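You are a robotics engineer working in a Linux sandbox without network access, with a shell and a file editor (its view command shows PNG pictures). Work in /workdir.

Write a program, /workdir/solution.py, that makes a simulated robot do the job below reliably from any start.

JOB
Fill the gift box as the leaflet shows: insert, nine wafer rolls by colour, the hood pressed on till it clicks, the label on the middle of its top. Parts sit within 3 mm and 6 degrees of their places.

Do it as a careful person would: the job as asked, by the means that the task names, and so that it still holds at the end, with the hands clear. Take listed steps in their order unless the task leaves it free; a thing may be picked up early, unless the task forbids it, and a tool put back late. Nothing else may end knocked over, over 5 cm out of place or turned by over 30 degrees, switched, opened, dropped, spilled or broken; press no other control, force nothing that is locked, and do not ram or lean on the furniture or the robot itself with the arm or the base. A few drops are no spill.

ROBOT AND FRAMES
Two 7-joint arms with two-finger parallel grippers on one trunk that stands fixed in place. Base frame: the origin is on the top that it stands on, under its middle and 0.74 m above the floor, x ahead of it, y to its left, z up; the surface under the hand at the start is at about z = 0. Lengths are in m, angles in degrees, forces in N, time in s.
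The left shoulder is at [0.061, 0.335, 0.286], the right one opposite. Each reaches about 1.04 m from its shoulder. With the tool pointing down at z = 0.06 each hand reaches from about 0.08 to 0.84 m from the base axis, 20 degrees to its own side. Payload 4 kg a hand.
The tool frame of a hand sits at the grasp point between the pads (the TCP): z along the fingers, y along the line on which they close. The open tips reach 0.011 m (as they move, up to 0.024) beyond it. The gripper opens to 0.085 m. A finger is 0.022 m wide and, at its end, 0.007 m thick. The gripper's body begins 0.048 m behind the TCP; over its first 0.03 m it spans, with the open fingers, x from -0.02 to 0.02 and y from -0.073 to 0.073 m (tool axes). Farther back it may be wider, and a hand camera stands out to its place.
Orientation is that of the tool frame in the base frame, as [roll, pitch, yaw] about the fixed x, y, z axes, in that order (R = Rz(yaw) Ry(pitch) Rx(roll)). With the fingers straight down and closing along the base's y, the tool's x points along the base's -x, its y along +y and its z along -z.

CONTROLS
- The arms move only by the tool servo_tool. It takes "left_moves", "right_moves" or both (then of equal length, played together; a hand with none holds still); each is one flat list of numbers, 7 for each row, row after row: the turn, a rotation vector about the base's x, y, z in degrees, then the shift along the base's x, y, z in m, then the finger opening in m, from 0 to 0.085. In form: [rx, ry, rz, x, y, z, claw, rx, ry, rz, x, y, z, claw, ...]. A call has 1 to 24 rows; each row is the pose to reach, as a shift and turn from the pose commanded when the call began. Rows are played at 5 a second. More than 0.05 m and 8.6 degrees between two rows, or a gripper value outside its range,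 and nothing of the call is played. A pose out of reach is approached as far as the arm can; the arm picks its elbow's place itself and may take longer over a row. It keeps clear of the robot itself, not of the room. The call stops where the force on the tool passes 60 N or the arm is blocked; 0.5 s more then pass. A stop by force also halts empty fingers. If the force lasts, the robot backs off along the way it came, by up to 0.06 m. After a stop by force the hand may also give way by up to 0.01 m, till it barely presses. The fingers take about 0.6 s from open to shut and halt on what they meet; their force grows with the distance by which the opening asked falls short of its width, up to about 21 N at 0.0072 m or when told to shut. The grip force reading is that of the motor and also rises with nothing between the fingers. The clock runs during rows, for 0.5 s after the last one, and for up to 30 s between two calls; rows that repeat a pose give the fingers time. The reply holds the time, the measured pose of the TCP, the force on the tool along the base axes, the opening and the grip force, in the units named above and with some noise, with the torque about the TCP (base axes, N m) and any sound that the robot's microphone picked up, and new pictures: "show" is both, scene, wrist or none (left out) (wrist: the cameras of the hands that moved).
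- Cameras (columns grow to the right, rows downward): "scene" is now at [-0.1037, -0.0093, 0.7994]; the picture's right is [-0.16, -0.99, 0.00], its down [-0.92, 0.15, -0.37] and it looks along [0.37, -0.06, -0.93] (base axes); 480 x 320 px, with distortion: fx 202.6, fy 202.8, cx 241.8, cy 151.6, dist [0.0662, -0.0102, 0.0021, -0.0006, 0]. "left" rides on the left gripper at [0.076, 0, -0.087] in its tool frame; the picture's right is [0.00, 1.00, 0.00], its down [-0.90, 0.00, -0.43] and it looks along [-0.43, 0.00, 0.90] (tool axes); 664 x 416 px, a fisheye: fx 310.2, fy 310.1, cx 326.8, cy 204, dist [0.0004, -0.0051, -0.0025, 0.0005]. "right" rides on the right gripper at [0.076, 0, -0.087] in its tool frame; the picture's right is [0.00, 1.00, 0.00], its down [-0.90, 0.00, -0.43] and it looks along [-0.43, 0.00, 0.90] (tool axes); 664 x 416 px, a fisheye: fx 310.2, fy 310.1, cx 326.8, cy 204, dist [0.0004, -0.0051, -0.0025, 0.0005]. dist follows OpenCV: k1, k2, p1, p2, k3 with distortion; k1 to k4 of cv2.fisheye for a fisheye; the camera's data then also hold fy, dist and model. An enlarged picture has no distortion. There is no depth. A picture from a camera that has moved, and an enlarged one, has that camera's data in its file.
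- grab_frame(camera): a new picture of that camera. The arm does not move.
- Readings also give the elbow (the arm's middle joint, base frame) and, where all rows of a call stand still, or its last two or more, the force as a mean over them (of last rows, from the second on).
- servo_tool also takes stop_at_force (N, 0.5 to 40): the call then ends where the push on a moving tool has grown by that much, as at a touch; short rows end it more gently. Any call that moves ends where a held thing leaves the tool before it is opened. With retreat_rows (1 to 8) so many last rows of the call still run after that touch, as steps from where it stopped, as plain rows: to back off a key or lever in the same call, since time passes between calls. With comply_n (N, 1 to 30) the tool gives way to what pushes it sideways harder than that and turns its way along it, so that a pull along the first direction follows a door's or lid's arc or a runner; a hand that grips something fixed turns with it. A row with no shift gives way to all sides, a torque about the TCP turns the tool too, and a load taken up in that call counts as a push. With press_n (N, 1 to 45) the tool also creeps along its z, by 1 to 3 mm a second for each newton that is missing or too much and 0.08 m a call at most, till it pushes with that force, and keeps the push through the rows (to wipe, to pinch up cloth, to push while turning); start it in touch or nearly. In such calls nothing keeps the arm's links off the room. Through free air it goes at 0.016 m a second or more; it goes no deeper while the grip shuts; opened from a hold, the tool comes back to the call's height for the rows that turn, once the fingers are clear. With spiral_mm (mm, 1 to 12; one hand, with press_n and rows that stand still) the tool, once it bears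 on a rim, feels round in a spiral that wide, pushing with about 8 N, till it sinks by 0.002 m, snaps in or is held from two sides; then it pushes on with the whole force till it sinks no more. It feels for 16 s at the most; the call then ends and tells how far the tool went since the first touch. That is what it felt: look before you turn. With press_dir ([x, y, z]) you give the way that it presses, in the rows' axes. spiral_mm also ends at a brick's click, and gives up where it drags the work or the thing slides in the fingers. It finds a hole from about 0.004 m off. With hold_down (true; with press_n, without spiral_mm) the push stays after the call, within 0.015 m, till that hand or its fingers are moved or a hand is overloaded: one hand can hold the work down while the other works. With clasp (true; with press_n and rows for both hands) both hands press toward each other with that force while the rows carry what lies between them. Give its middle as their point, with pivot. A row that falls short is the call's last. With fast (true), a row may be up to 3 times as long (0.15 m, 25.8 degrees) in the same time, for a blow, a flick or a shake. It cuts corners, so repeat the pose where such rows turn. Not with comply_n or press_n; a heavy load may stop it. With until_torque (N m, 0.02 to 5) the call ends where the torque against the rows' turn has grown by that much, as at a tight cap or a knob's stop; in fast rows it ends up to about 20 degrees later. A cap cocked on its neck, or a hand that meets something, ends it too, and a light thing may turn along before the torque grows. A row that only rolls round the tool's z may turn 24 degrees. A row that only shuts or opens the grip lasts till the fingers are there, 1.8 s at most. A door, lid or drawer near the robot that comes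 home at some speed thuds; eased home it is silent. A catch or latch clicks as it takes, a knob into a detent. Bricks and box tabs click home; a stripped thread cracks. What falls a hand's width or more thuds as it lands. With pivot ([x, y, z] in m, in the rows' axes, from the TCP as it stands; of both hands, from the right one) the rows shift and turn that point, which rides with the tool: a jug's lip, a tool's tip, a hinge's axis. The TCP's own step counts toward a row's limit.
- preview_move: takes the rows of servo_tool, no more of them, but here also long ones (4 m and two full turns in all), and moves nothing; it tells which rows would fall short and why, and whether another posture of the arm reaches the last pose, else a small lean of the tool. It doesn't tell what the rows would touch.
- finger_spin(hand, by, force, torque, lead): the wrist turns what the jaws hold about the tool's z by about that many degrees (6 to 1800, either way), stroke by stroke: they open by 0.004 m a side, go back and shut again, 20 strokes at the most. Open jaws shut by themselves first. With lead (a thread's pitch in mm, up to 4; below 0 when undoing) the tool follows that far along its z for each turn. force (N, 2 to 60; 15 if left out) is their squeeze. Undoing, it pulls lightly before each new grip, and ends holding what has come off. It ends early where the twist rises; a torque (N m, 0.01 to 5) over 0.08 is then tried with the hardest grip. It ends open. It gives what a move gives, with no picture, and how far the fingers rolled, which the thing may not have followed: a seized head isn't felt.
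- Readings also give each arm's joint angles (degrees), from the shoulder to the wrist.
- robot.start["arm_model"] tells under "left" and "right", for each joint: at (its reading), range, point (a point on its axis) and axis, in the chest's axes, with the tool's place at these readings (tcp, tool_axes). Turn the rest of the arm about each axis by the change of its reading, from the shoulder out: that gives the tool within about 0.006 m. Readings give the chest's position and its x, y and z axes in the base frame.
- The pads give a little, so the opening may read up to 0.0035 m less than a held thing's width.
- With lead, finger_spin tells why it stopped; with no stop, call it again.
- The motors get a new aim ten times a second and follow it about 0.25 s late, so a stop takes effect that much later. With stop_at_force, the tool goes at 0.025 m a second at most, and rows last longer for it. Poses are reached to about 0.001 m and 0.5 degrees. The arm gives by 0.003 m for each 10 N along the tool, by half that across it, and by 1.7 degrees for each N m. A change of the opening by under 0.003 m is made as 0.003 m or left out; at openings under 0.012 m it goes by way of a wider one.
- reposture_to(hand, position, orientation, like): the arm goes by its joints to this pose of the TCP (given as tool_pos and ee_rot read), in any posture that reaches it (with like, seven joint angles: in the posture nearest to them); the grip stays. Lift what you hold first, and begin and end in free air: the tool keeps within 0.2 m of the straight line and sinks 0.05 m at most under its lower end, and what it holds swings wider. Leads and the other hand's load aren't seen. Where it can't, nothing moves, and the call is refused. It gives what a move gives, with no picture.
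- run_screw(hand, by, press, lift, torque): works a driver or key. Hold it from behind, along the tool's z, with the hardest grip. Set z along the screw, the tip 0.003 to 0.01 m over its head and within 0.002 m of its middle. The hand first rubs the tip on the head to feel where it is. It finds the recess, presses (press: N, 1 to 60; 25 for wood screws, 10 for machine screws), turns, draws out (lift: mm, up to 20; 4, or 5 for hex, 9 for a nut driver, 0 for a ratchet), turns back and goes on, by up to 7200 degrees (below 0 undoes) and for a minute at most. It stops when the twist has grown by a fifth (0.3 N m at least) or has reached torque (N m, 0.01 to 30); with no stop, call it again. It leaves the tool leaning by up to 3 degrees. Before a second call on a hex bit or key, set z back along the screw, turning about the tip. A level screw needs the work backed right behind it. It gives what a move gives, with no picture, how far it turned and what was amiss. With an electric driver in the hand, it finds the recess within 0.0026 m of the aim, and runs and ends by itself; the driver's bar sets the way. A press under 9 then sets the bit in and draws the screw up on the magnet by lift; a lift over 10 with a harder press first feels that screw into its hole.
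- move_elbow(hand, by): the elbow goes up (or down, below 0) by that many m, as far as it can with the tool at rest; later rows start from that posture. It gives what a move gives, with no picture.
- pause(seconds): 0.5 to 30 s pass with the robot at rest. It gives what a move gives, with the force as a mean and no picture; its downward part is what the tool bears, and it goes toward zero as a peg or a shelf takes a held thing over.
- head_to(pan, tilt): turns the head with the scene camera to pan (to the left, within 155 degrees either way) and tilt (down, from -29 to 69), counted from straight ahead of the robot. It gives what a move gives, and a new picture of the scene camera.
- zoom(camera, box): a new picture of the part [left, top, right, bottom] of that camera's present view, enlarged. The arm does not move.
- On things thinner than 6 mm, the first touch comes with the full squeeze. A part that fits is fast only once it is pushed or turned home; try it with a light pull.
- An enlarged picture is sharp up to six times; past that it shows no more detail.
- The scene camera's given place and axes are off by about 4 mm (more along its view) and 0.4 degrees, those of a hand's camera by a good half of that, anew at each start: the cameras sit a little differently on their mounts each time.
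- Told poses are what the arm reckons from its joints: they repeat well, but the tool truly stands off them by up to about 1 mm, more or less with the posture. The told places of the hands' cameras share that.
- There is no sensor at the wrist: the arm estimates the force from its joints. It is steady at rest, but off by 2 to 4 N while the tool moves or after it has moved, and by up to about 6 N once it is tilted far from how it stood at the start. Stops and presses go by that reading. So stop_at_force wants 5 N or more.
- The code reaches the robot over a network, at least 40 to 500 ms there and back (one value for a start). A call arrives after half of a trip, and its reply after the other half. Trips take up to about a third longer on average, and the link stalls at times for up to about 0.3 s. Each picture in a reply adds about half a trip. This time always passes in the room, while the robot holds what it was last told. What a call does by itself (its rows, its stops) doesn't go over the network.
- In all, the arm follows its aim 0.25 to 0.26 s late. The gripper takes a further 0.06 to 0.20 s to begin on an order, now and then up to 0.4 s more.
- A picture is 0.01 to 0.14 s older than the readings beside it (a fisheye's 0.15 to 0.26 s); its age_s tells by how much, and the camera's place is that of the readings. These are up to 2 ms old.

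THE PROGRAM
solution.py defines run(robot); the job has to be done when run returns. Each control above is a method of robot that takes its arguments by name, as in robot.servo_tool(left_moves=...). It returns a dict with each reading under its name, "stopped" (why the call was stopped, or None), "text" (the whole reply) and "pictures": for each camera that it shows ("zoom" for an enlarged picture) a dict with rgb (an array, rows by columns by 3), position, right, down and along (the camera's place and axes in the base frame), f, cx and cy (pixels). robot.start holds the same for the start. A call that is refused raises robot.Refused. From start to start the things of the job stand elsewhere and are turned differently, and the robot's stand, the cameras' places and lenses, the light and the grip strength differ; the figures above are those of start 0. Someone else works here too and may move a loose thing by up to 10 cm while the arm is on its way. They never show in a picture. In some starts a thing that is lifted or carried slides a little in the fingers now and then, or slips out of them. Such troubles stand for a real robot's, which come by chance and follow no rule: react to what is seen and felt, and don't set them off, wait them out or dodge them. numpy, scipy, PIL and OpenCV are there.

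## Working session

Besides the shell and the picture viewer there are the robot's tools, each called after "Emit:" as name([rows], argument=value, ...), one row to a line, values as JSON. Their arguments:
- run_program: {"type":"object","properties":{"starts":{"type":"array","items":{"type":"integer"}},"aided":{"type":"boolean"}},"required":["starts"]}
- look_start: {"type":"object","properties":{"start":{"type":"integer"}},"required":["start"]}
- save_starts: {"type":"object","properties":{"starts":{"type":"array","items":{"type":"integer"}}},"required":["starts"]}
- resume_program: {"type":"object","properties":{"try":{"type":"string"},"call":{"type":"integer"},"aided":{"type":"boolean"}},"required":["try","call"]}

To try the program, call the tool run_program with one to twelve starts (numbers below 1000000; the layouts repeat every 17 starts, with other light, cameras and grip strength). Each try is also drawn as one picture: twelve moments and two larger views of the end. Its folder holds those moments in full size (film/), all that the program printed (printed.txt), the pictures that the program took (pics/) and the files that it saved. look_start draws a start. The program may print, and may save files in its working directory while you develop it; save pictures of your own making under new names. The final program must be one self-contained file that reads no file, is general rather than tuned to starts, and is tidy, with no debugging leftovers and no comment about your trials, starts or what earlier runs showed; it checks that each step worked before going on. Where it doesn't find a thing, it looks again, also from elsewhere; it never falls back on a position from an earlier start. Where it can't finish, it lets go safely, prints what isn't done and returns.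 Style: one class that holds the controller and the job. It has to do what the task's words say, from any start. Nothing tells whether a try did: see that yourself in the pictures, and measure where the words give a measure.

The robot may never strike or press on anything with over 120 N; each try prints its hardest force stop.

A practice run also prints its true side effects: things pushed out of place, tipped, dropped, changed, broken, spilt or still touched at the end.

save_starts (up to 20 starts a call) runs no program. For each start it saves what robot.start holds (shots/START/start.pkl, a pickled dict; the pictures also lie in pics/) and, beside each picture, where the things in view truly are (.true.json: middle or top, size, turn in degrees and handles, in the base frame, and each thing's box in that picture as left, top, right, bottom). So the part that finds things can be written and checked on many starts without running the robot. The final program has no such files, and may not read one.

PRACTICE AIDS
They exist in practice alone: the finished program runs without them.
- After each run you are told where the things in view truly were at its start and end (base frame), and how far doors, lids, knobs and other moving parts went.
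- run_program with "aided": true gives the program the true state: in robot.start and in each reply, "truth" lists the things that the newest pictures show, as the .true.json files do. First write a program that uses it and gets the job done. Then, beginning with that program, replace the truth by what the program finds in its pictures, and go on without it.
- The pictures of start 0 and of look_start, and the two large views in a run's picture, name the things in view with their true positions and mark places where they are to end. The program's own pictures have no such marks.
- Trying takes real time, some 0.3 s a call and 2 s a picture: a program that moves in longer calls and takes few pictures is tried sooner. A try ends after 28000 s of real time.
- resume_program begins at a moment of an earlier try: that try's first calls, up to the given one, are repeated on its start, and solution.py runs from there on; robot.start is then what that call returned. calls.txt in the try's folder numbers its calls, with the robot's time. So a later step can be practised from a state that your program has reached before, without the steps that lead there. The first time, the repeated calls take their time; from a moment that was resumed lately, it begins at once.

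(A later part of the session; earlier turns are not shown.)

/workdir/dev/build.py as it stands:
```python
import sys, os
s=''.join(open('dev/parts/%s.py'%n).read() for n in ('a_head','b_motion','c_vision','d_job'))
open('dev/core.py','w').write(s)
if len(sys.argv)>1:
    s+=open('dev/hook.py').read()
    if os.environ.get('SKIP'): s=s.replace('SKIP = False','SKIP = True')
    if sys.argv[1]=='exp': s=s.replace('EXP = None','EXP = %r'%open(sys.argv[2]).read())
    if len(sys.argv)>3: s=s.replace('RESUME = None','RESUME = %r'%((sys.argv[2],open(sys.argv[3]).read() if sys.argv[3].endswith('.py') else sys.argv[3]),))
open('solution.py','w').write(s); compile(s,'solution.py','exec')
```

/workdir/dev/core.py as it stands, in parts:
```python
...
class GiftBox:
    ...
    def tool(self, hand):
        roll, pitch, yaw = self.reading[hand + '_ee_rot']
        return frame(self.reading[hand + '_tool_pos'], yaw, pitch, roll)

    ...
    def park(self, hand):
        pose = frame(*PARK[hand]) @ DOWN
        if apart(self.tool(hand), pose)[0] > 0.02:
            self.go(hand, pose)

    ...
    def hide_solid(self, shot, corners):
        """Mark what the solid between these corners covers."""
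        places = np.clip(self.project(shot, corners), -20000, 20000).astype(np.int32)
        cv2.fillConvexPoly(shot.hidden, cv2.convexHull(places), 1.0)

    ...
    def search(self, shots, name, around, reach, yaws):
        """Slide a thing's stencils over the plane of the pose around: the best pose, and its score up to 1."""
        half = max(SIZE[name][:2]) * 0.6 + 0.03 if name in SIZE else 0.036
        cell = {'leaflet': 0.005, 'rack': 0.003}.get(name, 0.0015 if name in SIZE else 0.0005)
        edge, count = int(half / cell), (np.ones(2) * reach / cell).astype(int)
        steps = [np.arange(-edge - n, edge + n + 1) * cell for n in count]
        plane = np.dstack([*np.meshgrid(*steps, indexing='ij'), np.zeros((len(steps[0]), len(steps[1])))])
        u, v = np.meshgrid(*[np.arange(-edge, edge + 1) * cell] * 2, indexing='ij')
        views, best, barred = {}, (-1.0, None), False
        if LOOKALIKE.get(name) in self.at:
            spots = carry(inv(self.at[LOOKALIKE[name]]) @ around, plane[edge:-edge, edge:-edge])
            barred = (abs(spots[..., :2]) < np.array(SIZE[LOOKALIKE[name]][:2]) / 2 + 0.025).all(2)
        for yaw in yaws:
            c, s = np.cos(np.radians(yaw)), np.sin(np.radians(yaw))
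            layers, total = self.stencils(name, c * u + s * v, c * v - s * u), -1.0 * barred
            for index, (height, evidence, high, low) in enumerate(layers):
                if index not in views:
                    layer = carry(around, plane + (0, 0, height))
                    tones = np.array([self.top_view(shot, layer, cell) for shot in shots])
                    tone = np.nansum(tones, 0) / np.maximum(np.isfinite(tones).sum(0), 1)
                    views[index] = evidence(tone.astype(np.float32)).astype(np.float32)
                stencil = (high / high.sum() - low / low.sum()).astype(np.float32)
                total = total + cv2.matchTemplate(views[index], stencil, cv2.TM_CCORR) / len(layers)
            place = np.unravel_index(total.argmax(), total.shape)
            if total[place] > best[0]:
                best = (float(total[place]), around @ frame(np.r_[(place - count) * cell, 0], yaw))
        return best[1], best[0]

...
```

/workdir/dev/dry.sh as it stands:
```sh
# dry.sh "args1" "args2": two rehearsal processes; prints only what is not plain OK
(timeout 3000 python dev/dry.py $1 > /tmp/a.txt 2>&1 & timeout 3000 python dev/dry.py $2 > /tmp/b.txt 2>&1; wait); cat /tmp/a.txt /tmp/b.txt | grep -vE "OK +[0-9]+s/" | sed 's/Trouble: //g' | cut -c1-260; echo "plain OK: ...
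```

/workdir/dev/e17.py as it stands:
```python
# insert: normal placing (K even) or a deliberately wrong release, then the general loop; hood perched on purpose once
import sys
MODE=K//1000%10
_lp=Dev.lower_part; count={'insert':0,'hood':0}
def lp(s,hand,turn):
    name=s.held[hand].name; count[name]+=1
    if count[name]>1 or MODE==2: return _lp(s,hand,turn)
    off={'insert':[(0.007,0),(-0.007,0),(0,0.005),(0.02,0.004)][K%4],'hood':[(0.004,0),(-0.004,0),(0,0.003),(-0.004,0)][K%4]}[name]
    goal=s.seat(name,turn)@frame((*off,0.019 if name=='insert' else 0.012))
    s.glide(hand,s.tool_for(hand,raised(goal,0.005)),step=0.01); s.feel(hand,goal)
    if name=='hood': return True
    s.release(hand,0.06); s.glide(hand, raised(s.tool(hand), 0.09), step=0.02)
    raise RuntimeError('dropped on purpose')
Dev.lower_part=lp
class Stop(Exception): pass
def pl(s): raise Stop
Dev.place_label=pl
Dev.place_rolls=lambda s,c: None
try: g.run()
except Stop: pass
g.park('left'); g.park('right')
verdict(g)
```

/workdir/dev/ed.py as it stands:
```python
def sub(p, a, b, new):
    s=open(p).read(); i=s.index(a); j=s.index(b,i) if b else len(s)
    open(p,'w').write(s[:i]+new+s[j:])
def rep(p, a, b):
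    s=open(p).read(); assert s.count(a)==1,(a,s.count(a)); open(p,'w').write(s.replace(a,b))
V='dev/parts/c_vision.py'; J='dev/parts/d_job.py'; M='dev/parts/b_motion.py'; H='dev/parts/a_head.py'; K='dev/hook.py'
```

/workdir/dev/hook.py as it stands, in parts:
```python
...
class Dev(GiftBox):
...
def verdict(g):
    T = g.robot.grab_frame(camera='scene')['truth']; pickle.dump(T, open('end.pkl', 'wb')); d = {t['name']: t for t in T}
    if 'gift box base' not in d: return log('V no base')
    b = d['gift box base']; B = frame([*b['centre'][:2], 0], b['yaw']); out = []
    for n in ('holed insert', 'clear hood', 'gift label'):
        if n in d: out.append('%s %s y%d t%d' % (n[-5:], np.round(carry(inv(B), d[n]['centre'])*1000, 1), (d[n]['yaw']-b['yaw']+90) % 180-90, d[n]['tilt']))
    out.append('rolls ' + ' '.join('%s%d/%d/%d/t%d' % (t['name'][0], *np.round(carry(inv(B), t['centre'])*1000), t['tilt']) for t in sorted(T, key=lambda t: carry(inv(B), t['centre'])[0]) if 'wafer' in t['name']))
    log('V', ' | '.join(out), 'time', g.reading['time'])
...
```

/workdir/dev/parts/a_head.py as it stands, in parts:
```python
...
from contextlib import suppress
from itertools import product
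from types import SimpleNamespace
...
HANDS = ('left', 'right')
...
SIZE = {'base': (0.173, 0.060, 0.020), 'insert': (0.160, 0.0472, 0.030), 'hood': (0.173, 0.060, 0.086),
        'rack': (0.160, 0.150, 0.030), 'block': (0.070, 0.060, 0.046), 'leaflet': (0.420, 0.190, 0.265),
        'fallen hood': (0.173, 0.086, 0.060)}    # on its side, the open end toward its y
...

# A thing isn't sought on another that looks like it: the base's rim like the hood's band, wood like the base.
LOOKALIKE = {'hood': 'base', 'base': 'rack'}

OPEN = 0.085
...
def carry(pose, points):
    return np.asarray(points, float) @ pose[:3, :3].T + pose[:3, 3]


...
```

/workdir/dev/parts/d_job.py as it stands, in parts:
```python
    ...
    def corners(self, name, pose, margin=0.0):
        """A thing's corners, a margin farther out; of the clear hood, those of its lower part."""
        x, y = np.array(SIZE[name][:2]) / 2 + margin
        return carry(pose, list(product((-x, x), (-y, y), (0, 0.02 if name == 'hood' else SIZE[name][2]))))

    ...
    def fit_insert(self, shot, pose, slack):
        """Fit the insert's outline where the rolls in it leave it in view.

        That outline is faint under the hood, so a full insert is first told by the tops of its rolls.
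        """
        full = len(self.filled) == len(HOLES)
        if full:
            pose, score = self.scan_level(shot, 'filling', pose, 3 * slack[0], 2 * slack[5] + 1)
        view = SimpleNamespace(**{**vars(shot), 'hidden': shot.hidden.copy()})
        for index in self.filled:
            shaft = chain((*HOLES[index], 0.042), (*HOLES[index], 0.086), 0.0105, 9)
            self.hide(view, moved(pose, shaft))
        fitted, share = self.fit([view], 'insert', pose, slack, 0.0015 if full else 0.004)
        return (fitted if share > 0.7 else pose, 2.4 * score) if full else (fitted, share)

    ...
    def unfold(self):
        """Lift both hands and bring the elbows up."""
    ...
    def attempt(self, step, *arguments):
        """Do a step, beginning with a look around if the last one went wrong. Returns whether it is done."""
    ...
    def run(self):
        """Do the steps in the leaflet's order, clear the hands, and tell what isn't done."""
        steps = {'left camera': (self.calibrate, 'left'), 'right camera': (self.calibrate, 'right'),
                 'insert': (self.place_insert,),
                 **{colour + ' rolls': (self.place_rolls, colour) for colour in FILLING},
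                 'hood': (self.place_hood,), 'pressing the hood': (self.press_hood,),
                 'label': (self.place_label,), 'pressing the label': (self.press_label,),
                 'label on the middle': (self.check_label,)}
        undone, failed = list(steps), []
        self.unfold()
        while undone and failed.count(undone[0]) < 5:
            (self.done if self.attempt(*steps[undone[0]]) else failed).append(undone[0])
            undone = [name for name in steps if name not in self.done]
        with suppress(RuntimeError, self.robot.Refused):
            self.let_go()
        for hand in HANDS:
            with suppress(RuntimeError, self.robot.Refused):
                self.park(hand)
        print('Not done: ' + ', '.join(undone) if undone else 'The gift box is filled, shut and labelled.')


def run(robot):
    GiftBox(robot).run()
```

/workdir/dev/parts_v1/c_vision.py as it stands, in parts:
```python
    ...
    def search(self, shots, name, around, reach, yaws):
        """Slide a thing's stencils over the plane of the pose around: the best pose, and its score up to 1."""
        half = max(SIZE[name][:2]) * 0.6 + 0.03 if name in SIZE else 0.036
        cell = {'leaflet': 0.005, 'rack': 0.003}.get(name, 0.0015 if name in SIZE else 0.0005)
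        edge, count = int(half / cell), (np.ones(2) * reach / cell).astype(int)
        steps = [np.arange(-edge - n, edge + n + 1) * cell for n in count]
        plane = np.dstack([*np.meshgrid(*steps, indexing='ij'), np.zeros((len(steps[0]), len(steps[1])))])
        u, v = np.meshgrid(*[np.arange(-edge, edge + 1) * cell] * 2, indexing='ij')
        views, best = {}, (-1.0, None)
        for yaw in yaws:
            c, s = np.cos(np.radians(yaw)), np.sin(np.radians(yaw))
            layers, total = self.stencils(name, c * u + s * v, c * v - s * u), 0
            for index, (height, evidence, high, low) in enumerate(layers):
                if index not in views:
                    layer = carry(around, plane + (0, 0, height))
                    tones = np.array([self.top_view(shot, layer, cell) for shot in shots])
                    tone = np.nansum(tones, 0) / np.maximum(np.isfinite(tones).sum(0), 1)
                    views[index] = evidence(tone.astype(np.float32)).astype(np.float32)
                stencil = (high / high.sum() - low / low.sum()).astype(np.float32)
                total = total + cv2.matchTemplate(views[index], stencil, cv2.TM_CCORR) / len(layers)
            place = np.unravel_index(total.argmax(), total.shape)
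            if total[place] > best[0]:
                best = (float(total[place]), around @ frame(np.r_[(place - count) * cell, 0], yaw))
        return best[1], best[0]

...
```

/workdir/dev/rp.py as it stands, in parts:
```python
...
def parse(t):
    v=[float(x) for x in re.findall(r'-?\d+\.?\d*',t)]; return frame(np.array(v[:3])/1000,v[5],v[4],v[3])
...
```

```bash
cd /workdir && for r in runs/084_*; do echo == $r; cat $r/printed.txt | cut -c1-200; grep -E '^V|HEARD|  T trouble' $r/log.txt | sed 's/| *roll.*//' | cut -c1-260; done
```

```text
== runs/084_start2019
  HEARD servo_tool ['heard'] ['heard: snap']
V nsert [-0.7 -0.7 19. ] y0 t0 |  hood [ 0.  0. 53.] y0 t0 | label [ -41.1 -164.1   46. ] y-38 t0 
== runs/084_start3005
Trouble: dropped on purpose.
Trouble: the hood stands too high.
Trouble: the hood is not where it was.
Trouble: the hood is not where it was.
Trouble: the hood is not where it was.
Trouble: the hood is not where it was.
Trouble: the hood is not where it was.
Not done: hood, pressing the hood, label, pressing the label, label on the middle
  T trouble  base [197, 14, 10] yaw 137.0 tilt 0 z [0, 20] | nsert [194, 16, 27] yaw -43.0 tilt 6 z [4, 50] 
  T trouble  base [198, 12, 10] yaw 137.0 tilt 0 z [0, 20] | nsert [198, 13, 19] yaw -43.0 tilt 0 z [4, 34] 
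  T trouble  base [198, 12, 10] yaw 137.0 tilt 0 z [0, 20] | nsert [198, 13, 19] yaw -43.0 tilt 0 z [4, 34] 
  T trouble  base [198, 12, 10] yaw 137.0 tilt 0 z [0, 20] | nsert [198, 13, 19] yaw -43.0 tilt 0 z [4, 34] 
  T trouble  base [198, 12, 10] yaw 137.0 tilt 0 z [0, 20] | nsert [198, 13, 19] yaw -43.0 tilt 0 z [4, 34] 
  T trouble  base [198, 12, 10] yaw 137.0 tilt 0 z [0, 20] | nsert [198, 13, 19] yaw -43.0 tilt 0 z [4, 34] 
  T trouble  base [198, 12, 10] yaw 137.0 tilt 0 z [0, 20] | nsert [198, 13, 19] yaw -43.0 tilt 0 z [4, 34] 
V nsert [ 0.7 -0.7 19. ] y0 t0 |  hood [-0.7 -0.7 54. ] y1 t0 | label [ -43.3 -164.8   46. ] y-38 t0 
== runs/084_start3006
Trouble: dropped on purpose.
  T trouble  base [320, 41, 10] yaw -10.0 tilt 0 z [0, 20] | nsert [318, 46, 35] yaw -10.0 tilt 0 z [20, 50] 
  HEARD servo_tool ['heard'] ['heard: snap']
V nsert [ 0.  0. 19.] y0 t0 |  hood [ 0.  0. 53.] y0 t0 | label [116.1  21.4  46. ] y-82 t0 
== runs/084_start3007
Trouble: the right hand did not get through: stopped in row 3 (right hand): the held thing left the tool; the commanded pose is now the measured one.
Trouble: dropped on purpose.
Trouble: the hood stands too high.
Trouble: the right hand did not get through: stopped in row 2 (right hand): the force on the tool changed by as much as was asked; the commanded pose now lies on the row's line, as far along as the to
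Trouble: the hood is not where it was.
Trouble: the hood is not where it was.
Trouble: the hood is not where it was.
Trouble: the hood is not where it was.
Not done: hood, pressing the hood, label, pressing the label, label on the middle
  T trouble  base [237, 52, 10] yaw 152.0 tilt 0 z [0, 20] | nsert [189, 315, 15] yaw 64.0 tilt 0 z [0, 30] 
  T trouble  base [237, 52, 10] yaw 152.0 tilt 0 z [0, 20] | nsert [215, 58, 35] yaw 152.0 tilt 0 z [20, 50] 
  T trouble  base [234, 54, 10] yaw 152.0 tilt 0 z [0, 20] | nsert [233, 54, 19] yaw 152.0 tilt 0 z [4, 34] 
  T trouble  base [235, 53, 10] yaw 152.0 tilt 0 z [0, 20] | nsert [234, 53, 19] yaw 152.0 tilt 0 z [4, 34] 
  T trouble  base [235, 53, 10] yaw 152.0 tilt 0 z [0, 20] | nsert [234, 53, 19] yaw 152.0 tilt 0 z [4, 34] 
  T trouble  base [235, 53, 10] yaw 152.0 tilt 0 z [0, 20] | nsert [234, 53, 19] yaw 152.0 tilt 0 z [4, 34] 
  T trouble  base [235, 53, 10] yaw 152.0 tilt 0 z [0, 20] | nsert [234, 53, 19] yaw 152.0 tilt 0 z [4, 34] 
V nsert [ 0.9  0.5 19. ] y0 t0 |  hood [-0.5  0.9 54. ] y0 t0 | label [-108.1  -94.9   46. ] y-63 t0 
== runs/084_start3008
Trouble: dropped on purpose.
Trouble: the hood stands too high.
Trouble: the fallen hood is not where it was.
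Trouble: the fallen hood is not where it was.
Trouble: the fallen hood is not where it was.
Trouble: the fallen hood is not where it was.
Trouble: the fallen hood is not where it was.
Not done: hood, pressing the hood, label, pressing the label, label on the middle
  T trouble  base [287, -141, 10] yaw -175.0 tilt 0 z [0, 20] | nsert [282, -141, 27] yaw -175.0 tilt 6 z [4, 50] 
  T trouble  base [289, -142, 10] yaw -175.0 tilt 0 z [0, 20] | nsert [290, -142, 19] yaw 5.0 tilt 0 z [4, 34] 
V nsert [-1.   0.1 19. ] y0 t0 |  hood [-1.   0.1 54. ] y0 t0 | label [-129.6 -150.3   46. ] y52 t0 
```

```bash
cd /workdir; for r in runs/084_start300[578]; do echo == $r; awk '/^> press_hood/{f=1} f' $r/log.txt | grep -E "stop_at_force|search (hood|fallen)|T trouble|^!" | sed -E 's/T trouble.*(\|  hood[^|]*).*/T \1/' | cut -c1-170 | head -12; done; echo; grep -h -A14 '^> survey' runs/05[012]_*/log.txt | grep 'search hood' | awk 'NR%2==0{print $4}' | sort -n | awk '{a[NR]=$1} END{print NR, a[1],a[2],a[3],a[5],a[int(NR/2)],a[NR]}'
```

```text
== runs/084_start3005
  #160 340s ser r [197.3, 13.1, 126.2] [179.9, 0.0, 137.4] F [0.1, -0.8, 1.3] g 0.0 23.2 {'stop_at_force': 5} STOP stopped in row 9 (right hand): the force on the tool ch
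! press_hood: the hood stands too high
  T |  hood [195, 15, 58] yaw -43.0 tilt 3 z [10, 106] 
  z167 search fallen hood 0.48 [191.5 25.5 0.0|0.0 0.0 138.0]
  z172 search fallen hood 0.51 [193.7 23.5 0.0|0.0 0.0 138.0]
  z167 search hood 0.37 [163.0 -25.5 0.0|0.0 0.0 138.0]
  z173 search hood 0.42 [163.0 -25.5 0.0|0.0 0.0 138.0]
  z177 search hood 0.37 [160.1 -31.0 0.0|0.0 0.0 138.0]
  z178 search hood 0.35 [159.0 -30.0 0.0|0.0 0.0 138.0]
! fetch_part: the hood is not where it was
! place_hood: the hood is not where it was
  T |  hood [199, 12, 54] yaw -42.0 tilt 0 z [11, 97] 
== runs/084_start3007
  #164 297s ser l [233.7, 53.4, 125.7] [179.8, 0.0, -28.5] F [-0.9, -1.4, 1.2] g 0.0 26.1 {'stop_at_force': 5} STOP stopped in row 9 (left hand): the force on the tool ch
! press_hood: the hood stands too high
  T |  hood [228, 57, 58] yaw 152.0 tilt 3 z [10, 106] 
  z171 search fallen hood 0.48 [221.5 63.0 0.0|0.0 0.0 150.0]
  z176 search fallen hood 0.55 [225.4 60.8 0.0|0.0 0.0 151.0]
  z171 search hood 0.34 [214.0 1.5 0.0|0.0 0.0 152.0]
  z177 search hood 0.43 [211.4 2.9 0.0|0.0 0.0 152.0]
  z192 search fallen hood 0.44 [236.9 62.9 0.0|0.0 0.0 151.0]
  #198 340s ser r [220.3, 33.3, 125.3] [-179.7, 0.1, 60.9] F [-0.5, 0.9, 0.1] g 0.0 28.7 {'stop_at_force': 10} STOP stopped in row 2 (right hand): the force on the tool c
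  z204 search fallen hood 0.48 [229.0 58.5 0.0|0.0 0.0 150.0]
  z209 search fallen hood 0.53 [227.7 59.3 0.0|0.0 0.0 151.0]
  z204 search hood 0.34 [212.5 3.0 0.0|0.0 0.0 152.0]
== runs/084_start3008
  #129 291s ser l [289.7, -142.2, 125.0] [-179.8, -0.4, 5.5] F [-0.9, 0.4, 0.6] g 0.0 33.8 {'stop_at_force': 5} STOP stopped in row 10 (left hand): the force on the tool 
! press_hood: the hood stands too high
  T |  hood [290, -142, 54] yaw -175.0 tilt 0 z [11, 97] 
  z136 search fallen hood 0.52 [293.5 -159.0 0.0|0.0 0.0 6.0]
  z141 search fallen hood 0.57 [292.0 -159.2 0.0|0.0 0.0 6.0]
  z136 search hood 0.18 [242.5 -208.5 0.0|0.0 0.0 96.0]
  z142 search hood 0.24 [241.0 -208.7 0.0|0.0 0.0 94.0]
  z145 search hood 0.19 [244.0 -208.5 0.0|0.0 0.0 94.0]
  z149 search hood 0.22 [245.5 -208.4 0.0|0.0 0.0 96.0]
  z151 search hood 0.16 [241.0 -207.0 0.0|0.0 0.0 96.0]
  z155 search hood 0.22 [239.5 -207.2 0.0|0.0 0.0 94.0]
  z158 search fallen hood 0.42 [269.2 -157.0 0.0|0.0 0.0 6.0]

42 0.58 0.61 0.61 0.61 0.68 0.81
```

```bash
cd /workdir && cat > /tmp/ed4.py <<'EOF'
exec(open('dev/ed.py').read())
rep(H,"""# A thing isn't sought on another that looks like it: the base's rim like the hood's band, wood like the base.
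LOOKALIKE = {'hood': 'base', 'base': 'rack'}
""","""# What is masked while a thing is sought: the base's rim looks like the hood's band, and wood like the base.
LOOKALIKE = {'hood': 'base', 'fallen hood': 'base', 'base': 'rack'}
""")
rep(V,"""        views, best, barred = {}, (-1.0, None), False
        if LOOKALIKE.get(name) in self.at:
            spots = carry(inv(self.at[LOOKALIKE[name]]) @ around, plane[edge:-edge, edge:-edge])
            barred = (abs(spots[..., :2]) < np.array(SIZE[LOOKALIKE[name]][:2]) / 2 + 0.025).all(2)
""","""        views, best, other = {}, (-1.0, None), LOOKALIKE.get(name)
        if other in self.at:
            shots = deepcopy(shots)
            for shot in shots:
                self.hide_solid(shot, self.corners(other, self.at[other], 0.008))
""")
rep(V,"c * v - s * u), -1.0 * barred","c * v - s * u), 0")
rep(H,"from itertools import product","from copy import deepcopy\nfrom itertools import product")
rep(J,"""        view = SimpleNamespace(**{**vars(shot), 'hidden': shot.hidden.copy()})
""","""        view = deepcopy(shot)
""")
EOF
python /tmp/ed4.py; python dev/build.py; sed -n 1,60p dev/light.py | cut -c1-200; sed -n 1,40p dev/off.py | cut -c1-200
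```

```text
import pickle,glob,numpy as np,cv2,sys
rows=[]
for d in sorted(glob.glob('shots/*'),key=lambda s:int(s.split('/')[1])):
    s=pickle.load(open(d+'/start.pkl','rb')); r=[int(d.split('/')[1])]
    for c in ('scene','left','right'):
        im=s['pictures'][c]['rgb'].astype(np.float32); h,w=im.shape[:2]
        p=im[h//6:h*4//6,w//5:w*4//5].reshape(-1,3); L=np.log(p+4); t=np.c_[L[:,0]-L[:,1],L[:,1]-L[:,2],L.mean(1)]
        off=np.linalg.norm((t-np.median(t,0))*(1,1,.2),axis=1); m=np.median(p[off<=np.median(off)],0)
        g=im.mean(2); n=np.median(abs(g-cv2.GaussianBlur(g,None,1.0)))
        r+=[m.mean(),100*np.log(m[0]/m[2]),100*np.log(m[1]/np.sqrt(m[0]*m[2])),n]
    rows.append(r)
a=np.array(rows); np.save('dev/light.npy',a); np.set_printoptions(precision=1,suppress=True,linewidth=200)
print(np.percentile(a[:,1:],[0,5,25,50,75,95,100],axis=0))
print(np.corrcoef(a[:,[1,5,9,2,6,10]].T).round(2))
print('36',a[a[:,0]==36])
for k,n in ((1,'scene bright'),(5,'left bright'),(9,'right bright'),(2,'scene warm'),(6,'left warm'),(10,'right warm'),(4,'scene noise'),(8,'l noise'),(12,'r noise')):
    o=np.argsort(a[:,k]); print(n,'low',[(int(a[i,0]),round(a[i,k],1).item()) for i in o[:4]],'high',[(int(a[i,0]),round(a[i,k],1).item()) for i in o[::-1][:5]])
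"""offline harness: class with only the vision part"""
import pickle, sys, time
src=open('dev/parts/a_head.py').read()+"class GiftBox:\n"+open('dev/parts/c_vision.py').read()
exec(compile(src,'core','exec'))
np.set_printoptions(precision=2, suppress=True, linewidth=170)
def load(f): return pickle.load(open(f+'.pkl','rb'))
def new():
    g=GiftBox(); g.table_tone={}; g.trim={k:np.eye(4) for k in ('scene','left','right')}; return g
NAMES={'gift box base':'base','holed insert':'insert','clear hood':'hood','roll rack':'rack','label block':'block','leaflet':'leaflet','gift label':'label'}
def truth(run):
    t=load(run+'/truth'); t=t['things'] if isinstance(t,dict) else t
    return {NAMES[x['name']]:x for x in t if x['name'] in NAMES},[x for x in t if 'wafer' in x['name']]
def err(p,t,sym=180):
    return np.r_[(p[:2,3]-t['centre'][:2])*1000,(yaw_of(p)-t['yaw']+sym/2)%sym-sym/2]
def undist(p):
    K=np.array([[p['f'],0,p['cx']],[0,p.get('fy',p['f']),p['cy']],[0,0,1]]); K2=K.copy(); K2[1,1]=p['f']
    q=dict(p); q['rgb']=cv2.undistort(p['rgb'],K,np.array(p['dist']),None,K2); return q
def overlay(g,shot,rgb,name,pose,sc=2,reach=.0007):
    im=cv2.resize(rgb[...,::-1],None,fx=sc,fy=sc,interpolation=cv2.INTER_CUBIC); eye=g.eye(shot)
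    if shot.hidden is not None:
        cs,_=cv2.findContours(cv2.resize(shot.hidden,None,fx=sc,fy=sc).astype(np.uint8),cv2.RETR_LIST,cv2.CHAIN_APPROX_NONE); cv2.drawContours(im,cs,-1,(255,128,0),1)
    for pts,tan,look in g.outline(name,carry(np.linalg.inv(pose),eye[:3,3])):
        f,n,s,seen,clear=g.edge_points(shot,eye,carry(pose,pts),tan@pose[:3,:3].T,look,reach)
        for uv,col in ((g.project(shot,carry(pose,pts)),(255,0,255)),(f[clear],(255,255,0))):
            for u,v in uv:
                if abs(u)+abs(v)<5000: cv2.circle(im,(int((u+.5)*sc*16-8),int((v+.5)*sc*16-8)),18,col,-1,cv2.LINE_AA,4)
    return im
def calib(run):
    g=new(); T,rolls=truth(run); c=np.r_[T['base']['centre'][:2],0]
    shots=[g.develop('right',load(run+'/base%d'%k),c+[[-.12,-.12,0],[.12,.12,0]]) for k in range(3)]
    p,sc=g.search(shots[:1],'base',c,.1,range(0,180,3)); g.fit(shots,'base',p,(.005,.005,0,0,0,3),.007,True)
    return g,T,rolls
```

```bash
cd /workdir && cat > /tmp/ed5.py <<'EOF'
exec(open('dev/ed.py').read())
rep(J,"""        undone, failed = list(steps), []
        self.unfold()
        while undone and failed.count(undone[0]) < 5:
            (self.done if self.attempt(*steps[undone[0]]) else failed).append(undone[0])
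            undone = [name for name in steps if name not in self.done]
""","""        failed = []
        self.unfold()
        while (undone := [name for name in steps if name not in self.done]) and failed.count(undone[0]) < 5:
            (self.done if self.attempt(*steps[undone[0]]) else failed).append(undone[0])
""")
EOF
python /tmp/ed5.py; cat > dev/e18.py <<'EOF'
g.aim={h:g.tool(h)[:3,3] for h in HANDS}
class Stop(Exception): pass
def pl(s): raise Stop
Dev.place_label=pl
Dev.unfold=lambda s: None
try: g.run()
except Stop: pass
g.park('left'); g.park('right')
verdict(g)
EOF
ls runs/084_start300[578]/s*_press_hood.pkl; for r in runs/084_start300[578]; do tail -1 $r/calls.txt; grep -n grab $r/calls.txt | head -3 | tr '\n' ' '; done
```

```text
runs/084_start3005/s153_press_hood.pkl
runs/084_start3007/s157_press_hood.pkl
runs/084_start3008/s122_press_hood.pkl
248 469.4 s grab_frame
77:77 183.9 s grab_frame 161:161 340.5 s grab_frame 179:179 366.7 s grab_frame 268 431.6 s grab_frame
49:49 112.5 s grab_frame 85:85 165.6 s grab_frame 165:165 297.0 s grab_frame 271 469.7 s grab_frame
59:59 153.9 s grab_frame 130:130 291.0 s grab_frame 271:271 469.7 s grab_frame 
```

```bash
cd /workdir && python dev/build.py dev /workdir/runs/084_start3005/s153_press_hood.pkl dev/e18.py
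```

```text
(no output)
```

Emit:
resume_program(try="084_start3005", call=153, aided=true)

```text
start 3005: the program ran to its end; ended at 440 s after 64 calls; force stops 0; side effects: none; picture: runs/085_start3005/film.png
truly, at the start (base frame, m): gift box base middle [0.197, 0.014, 0.01], turned 137.0 degrees; holed insert middle [0.162, 0.322, 0.015], turned 79.0 degrees; pink wafer roll middle [0.165, -0.118, 0.048], turned -90.0 degrees; pink wafer roll middle [0.165, -0.17, 0.048], turned -90.0 degrees; pink wafer roll middle [0.165, -0.222, 0.048], turned -90.0 degrees; pink wafer roll middle [0.215, -0.118, 0.048], turned -90.0 degrees; chocolate wafer roll middle [0.215, -0.17, 0.048], turned -90.0 degrees; chocolate wafer roll middle [0.215, -0.222, 0.048], turned -90.0 degrees; green wafer roll middle [0.265, -0.118, 0.048], turned -90.0 degrees; green wafer roll middle [0.265, -0.17, 0.048], turned -90.0 degrees; green wafer roll middle [0.265, -0.222, 0.048], turned -90.0 degrees; gift label middle [0.342, 0.103, 0.046], turned -81.0 degrees; clear hood middle [0.281, 0.342, 0.043], turned 102.0 degrees; leaflet middle [0.528, 0.086, 0.133], turned -88.0 degrees; label block middle [0.368, 0.107, 0.023], turned -81.0 degrees; roll rack middle [0.215, -0.17, 0.015], turned -90.0 degrees
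truly, at the end (base frame, m): gift box base middle [0.201, 0.01, 0.01], turned 137.0 degrees; holed insert middle [0.2, 0.01, 0.019], turned -42.0 degrees; pink wafer roll middle [0.165, -0.118, 0.048], turned -90.0 degrees; pink wafer roll middle [0.165, -0.17, 0.048], turned -90.0 degrees; pink wafer roll middle [0.165, -0.222, 0.048], turned -90.0 degrees; pink wafer roll middle [0.215, -0.118, 0.048], turned -90.0 degrees; chocolate wafer roll middle [0.215, -0.17, 0.048], turned -90.0 degrees; chocolate wafer roll middle [0.215, -0.222, 0.048], turned -90.0 degrees; green wafer roll middle [0.265, -0.118, 0.048], turned -90.0 degrees; green wafer roll middle [0.265, -0.17, 0.048], turned -90.0 degrees; green wafer roll middle [0.265, -0.222, 0.048], turned -90.0 degrees; gift label middle [0.342, 0.103, 0.046], turned -81.0 degrees; clear hood middle [0.201, 0.01, 0.053], turned 138.0 degrees; tea towel middle [0.174, 0.619, 0.023], its own corners [[0.237, 0.721, 0.034], [0.122, 0.703, 0.001], [0.167, 0.572, 0.058], [0.271, 0.556, 0.005]], 26% lying open; roll rack middle [0.215, -0.17, 0.015], turned -90.0 degrees
Trouble: the hood stands too high.
```

```bash
cd /workdir && python dev/build.py dev /workdir/runs/084_start3007/s157_press_hood.pkl dev/e18.py
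```

```text
(no output)
```

Emit:
resume_program(try="084_start3007", call=157, aided=true)

```text
start 3007: the program ran to its end; ended at 378 s after 65 calls; force stops 0; side effects: none; picture: runs/086_start3007/film.png
truly, at the start (base frame, m): gift box base middle [0.237, 0.052, 0.01], turned 152.0 degrees; holed insert middle [0.188, 0.314, 0.015], turned 65.0 degrees; pink wafer roll middle [0.215, -0.118, 0.048], turned -90.0 degrees; pink wafer roll middle [0.215, -0.17, 0.048], turned -90.0 degrees; pink wafer roll middle [0.215, -0.222, 0.048], turned -90.0 degrees; pink wafer roll middle [0.265, -0.118, 0.048], turned -90.0 degrees; chocolate wafer roll middle [0.265, -0.17, 0.048], turned -90.0 degrees; chocolate wafer roll middle [0.265, -0.222, 0.048], turned -90.0 degrees; green wafer roll middle [0.315, -0.118, 0.048], turned -90.0 degrees; green wafer roll middle [0.315, -0.17, 0.048], turned -90.0 degrees; green wafer roll middle [0.315, -0.222, 0.048], turned -90.0 degrees; gift label middle [0.375, 0.086, 0.046], turned -91.0 degrees; clear hood middle [0.33, 0.282, 0.043], turned -93.0 degrees; label block middle [0.401, 0.086, 0.023], turned -91.0 degrees; leaflet middle [0.572, -0.021, 0.133], turned -86.0 degrees; roll rack middle [0.265, -0.17, 0.015], turned -90.0 degrees
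truly, at the end (base frame, m): gift box base middle [0.231, 0.055, 0.01], turned 152.0 degrees; holed insert middle [0.231, 0.055, 0.019], turned 152.0 degrees; pink wafer roll middle [0.215, -0.118, 0.048], turned -90.0 degrees; pink wafer roll middle [0.215, -0.17, 0.048], turned -90.0 degrees; pink wafer roll middle [0.215, -0.222, 0.048], turned -90.0 degrees; pink wafer roll middle [0.265, -0.118, 0.048], turned -90.0 degrees; chocolate wafer roll middle [0.265, -0.17, 0.048], turned -90.0 degrees; chocolate wafer roll middle [0.265, -0.222, 0.048], turned -90.0 degrees; green wafer roll middle [0.315, -0.118, 0.048], turned -90.0 degrees; green wafer roll middle [0.315, -0.17, 0.048], turned -90.0 degrees; green wafer roll middle [0.315, -0.222, 0.048], turned -90.0 degrees; gift label middle [0.375, 0.086, 0.046], turned -91.0 degrees; clear hood middle [0.231, 0.055, 0.053], turned 152.0 degrees; tea towel middle [0.224, 0.62, 0.023], its own corners [[0.286, 0.721, 0.034], [0.172, 0.703, 0.001], [0.217, 0.572, 0.058], [0.32, 0.556, 0.005]], 26% lying open; roll rack middle [0.265, -0.17, 0.015], turned -90.0 degrees
Trouble: the hood stands too high.
```

```bash
cd /workdir && for r in runs/08[56]_start*; do echo == $r; grep -E "press_n|search (hood|fallen)|T trouble|^!|^V|HEARD|fit hood" $r/log.txt | sed -E 's/T trouble.*(\|  hood[^|]*).*/T \1/' | cut -c1-150 | head -30; done
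```

```text
== runs/085_start3005
! press_hood: the hood stands too high
  T |  hood [195, 15, 58] yaw -43.0 tilt 3 z [10, 106] 
  z167 search fallen hood 0.41 [523.0 -1.5 0.0|0.0 0.0 93.0]
  z172 search fallen hood 0.41 [521.6 -3.1 0.0|0.0 0.0 92.0]
  z167 search hood 0.30 [500.5 0.0 0.0|0.0 0.0 92.0]
  z173 search hood 0.24 [500.5 0.0 0.0|0.0 0.0 91.0]
  z176 search fallen hood 0.41 [521.5 -1.5 0.0|0.0 0.0 93.0]
  z179 search fallen hood 0.43 [521.6 -3.0 0.0|0.0 0.0 91.0]
  z176 search hood 0.42 [500.5 -1.5 0.0|0.0 0.0 92.0]
  z180 search hood 0.20 [500.7 -6.0 0.0|0.0 0.0 91.0]
  z182 search fallen hood 0.42 [475.0 -60.0 0.0|0.0 0.0 174.0]
  z185 search fallen hood 0.41 [478.0 -60.3 0.0|0.0 0.0 174.0]
  z182 search hood 0.30 [500.5 0.0 0.0|0.0 0.0 92.0]
  z186 search hood 0.21 [500.5 0.0 0.0|0.0 0.0 92.0]
  z197 fit hood 0.83 [284.0 113.6 125.0|0.0 -0.7 136.8] d [0.9 0.3 0.7|-0.1 1.3 -0.2] 
  z200 fit hood 0.90 [196.4 12.6 41.5|-0.2 0.2 137.3] d [0.2 0.1 0.7|-0.1 0.7 -0.0] 
  #211 427s ser l [199.9, 9.3, 120.4] [179.8, -0.2, -42.7] F [-1.6, 3.5, 19.7] g 0.0 23.0 {'press_n': 20, 'press_dir': [0, 0, -1]}  
  HEARD servo_tool ['heard'] ['heard: snap']
  #212 429s ser l [200.1, 9.4, 119.4] [179.7, -0.3, -42.7] F [-2.9, 4.6, 27.5] g 0.0 22.9 {'press_n': 28, 'press_dir': [0, 0, -1]}  ['heard: snap']
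V nsert [ 0.7  0.7 19. ] y1 t0 |  hood [ 0. -0. 53.] y1 t0 | label [ -39.7 -164.2   46. ] y-38 t0 | rolls g-205/126/48/t0 g-170/88/48/t0 c-168/160/48/
== runs/086_start3007
! press_hood: the hood stands too high
  T |  hood [228, 57, 58] yaw 152.0 tilt 3 z [10, 106] 
  z171 search fallen hood 0.40 [503.5 -118.5 0.0|0.0 0.0 93.0]
  z176 search fallen hood 0.41 [503.5 -118.5 0.0|0.0 0.0 93.0]
  z171 search hood 0.19 [457.0 27.0 0.0|0.0 0.0 178.0]
  z177 search hood 0.21 [465.9 25.2 0.0|0.0 0.0 178.0]
  z180 search fallen hood 0.40 [502.0 -117.0 0.0|0.0 0.0 93.0]
  z184 search fallen hood 0.41 [500.5 -117.1 0.0|0.0 0.0 94.0]
  z180 search hood 0.19 [536.5 114.0 0.0|0.0 0.0 80.0]
  z185 search hood 0.10 [533.5 114.5 0.0|0.0 0.0 82.0]
  z187 search fallen hood 0.41 [506.5 -121.5 0.0|0.0 0.0 93.0]
  z191 search fallen hood 0.42 [504.9 -120.1 0.0|0.0 0.0 94.0]
  z187 search hood 0.23 [536.5 -126.0 0.0|0.0 0.0 94.0]
  z192 search hood 0.20 [535.0 -126.1 0.0|0.0 0.0 93.0]
  z203 fit hood 0.77 [292.0 170.3 128.8|0.0 -3.3 -28.4] d [-0.7 0.8 2.4|0.0 -6.3 -0.1] 
  z203 fit hood 0.88 [292.0 170.3 129.2|-0.2 -3.8 -28.5] d [-4.0 0.8 4.0|-0.2 -3.8 -0.2] 
  z206 fit hood 0.95 [232.9 53.7 41.7|0.1 -0.6 -28.3] d [0.0 -0.1 -0.5|0.0 -0.3 0.1] 
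  HEARD servo_tool ['heard'] ['heard: snap']
  #217 369s ser r [231.6, 56.2, 119.5] [179.9, 0.0, 151.6] F [-1.1, -4.2, 19.8] g 0.0 26.1 {'press_n': 20, 'press_dir': [0, 0, -1]}  ['heard: snap']
V nsert [ 0.  0. 19.] y0 t0 |  hood [ 0.  0. 53.] y0 t0 | label [-112.6  -95.    46. ] y-63 t0 | rolls g-204/205/48/t0 g-180/159/48/t0 c-160/229/48/t0
```

```bash
cd /workdir; python dev/build.py && awk 'length>120{print FILENAME": "FNR": "length}' solution.py; cat > dev/unused.py <<'EOF'
import re,ast
s=open('solution.py').read(); t=ast.parse(s)
names=[n.name for n in ast.walk(t) if isinstance(n,ast.FunctionDef)]+[x.id for n in t.body if isinstance(n,ast.Assign) for tt in n.targets for x in ast.walk(tt) if isinstance(x,ast.Name)]+[a.asname or a.name for n in t.body if isinstance(n,(ast.Import,ast.ImportFrom)) for a in n.names]
print('unused:',[n for n in names if len(re.findall(r'\b%s\b'%n,s))<2])
EOF
python dev/unused.py; bash dev/dry.sh "0 1 2 3 4 5 6 7" "8 9 10 11 12 13 14 15 16"
```

```text
unused: ['__init__']
plain OK: 17 of 17
```

```bash
cd /workdir && python dev/build.py && cp solution.py dev/clean_087.py && grep -c 'DEV HOOKS' solution.py; wc -l solution.py; ls -d runs/* | tail -3
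```

```text
0
1758 solution.py
runs/084_start3008
runs/085_start3005
runs/086_start3007
```

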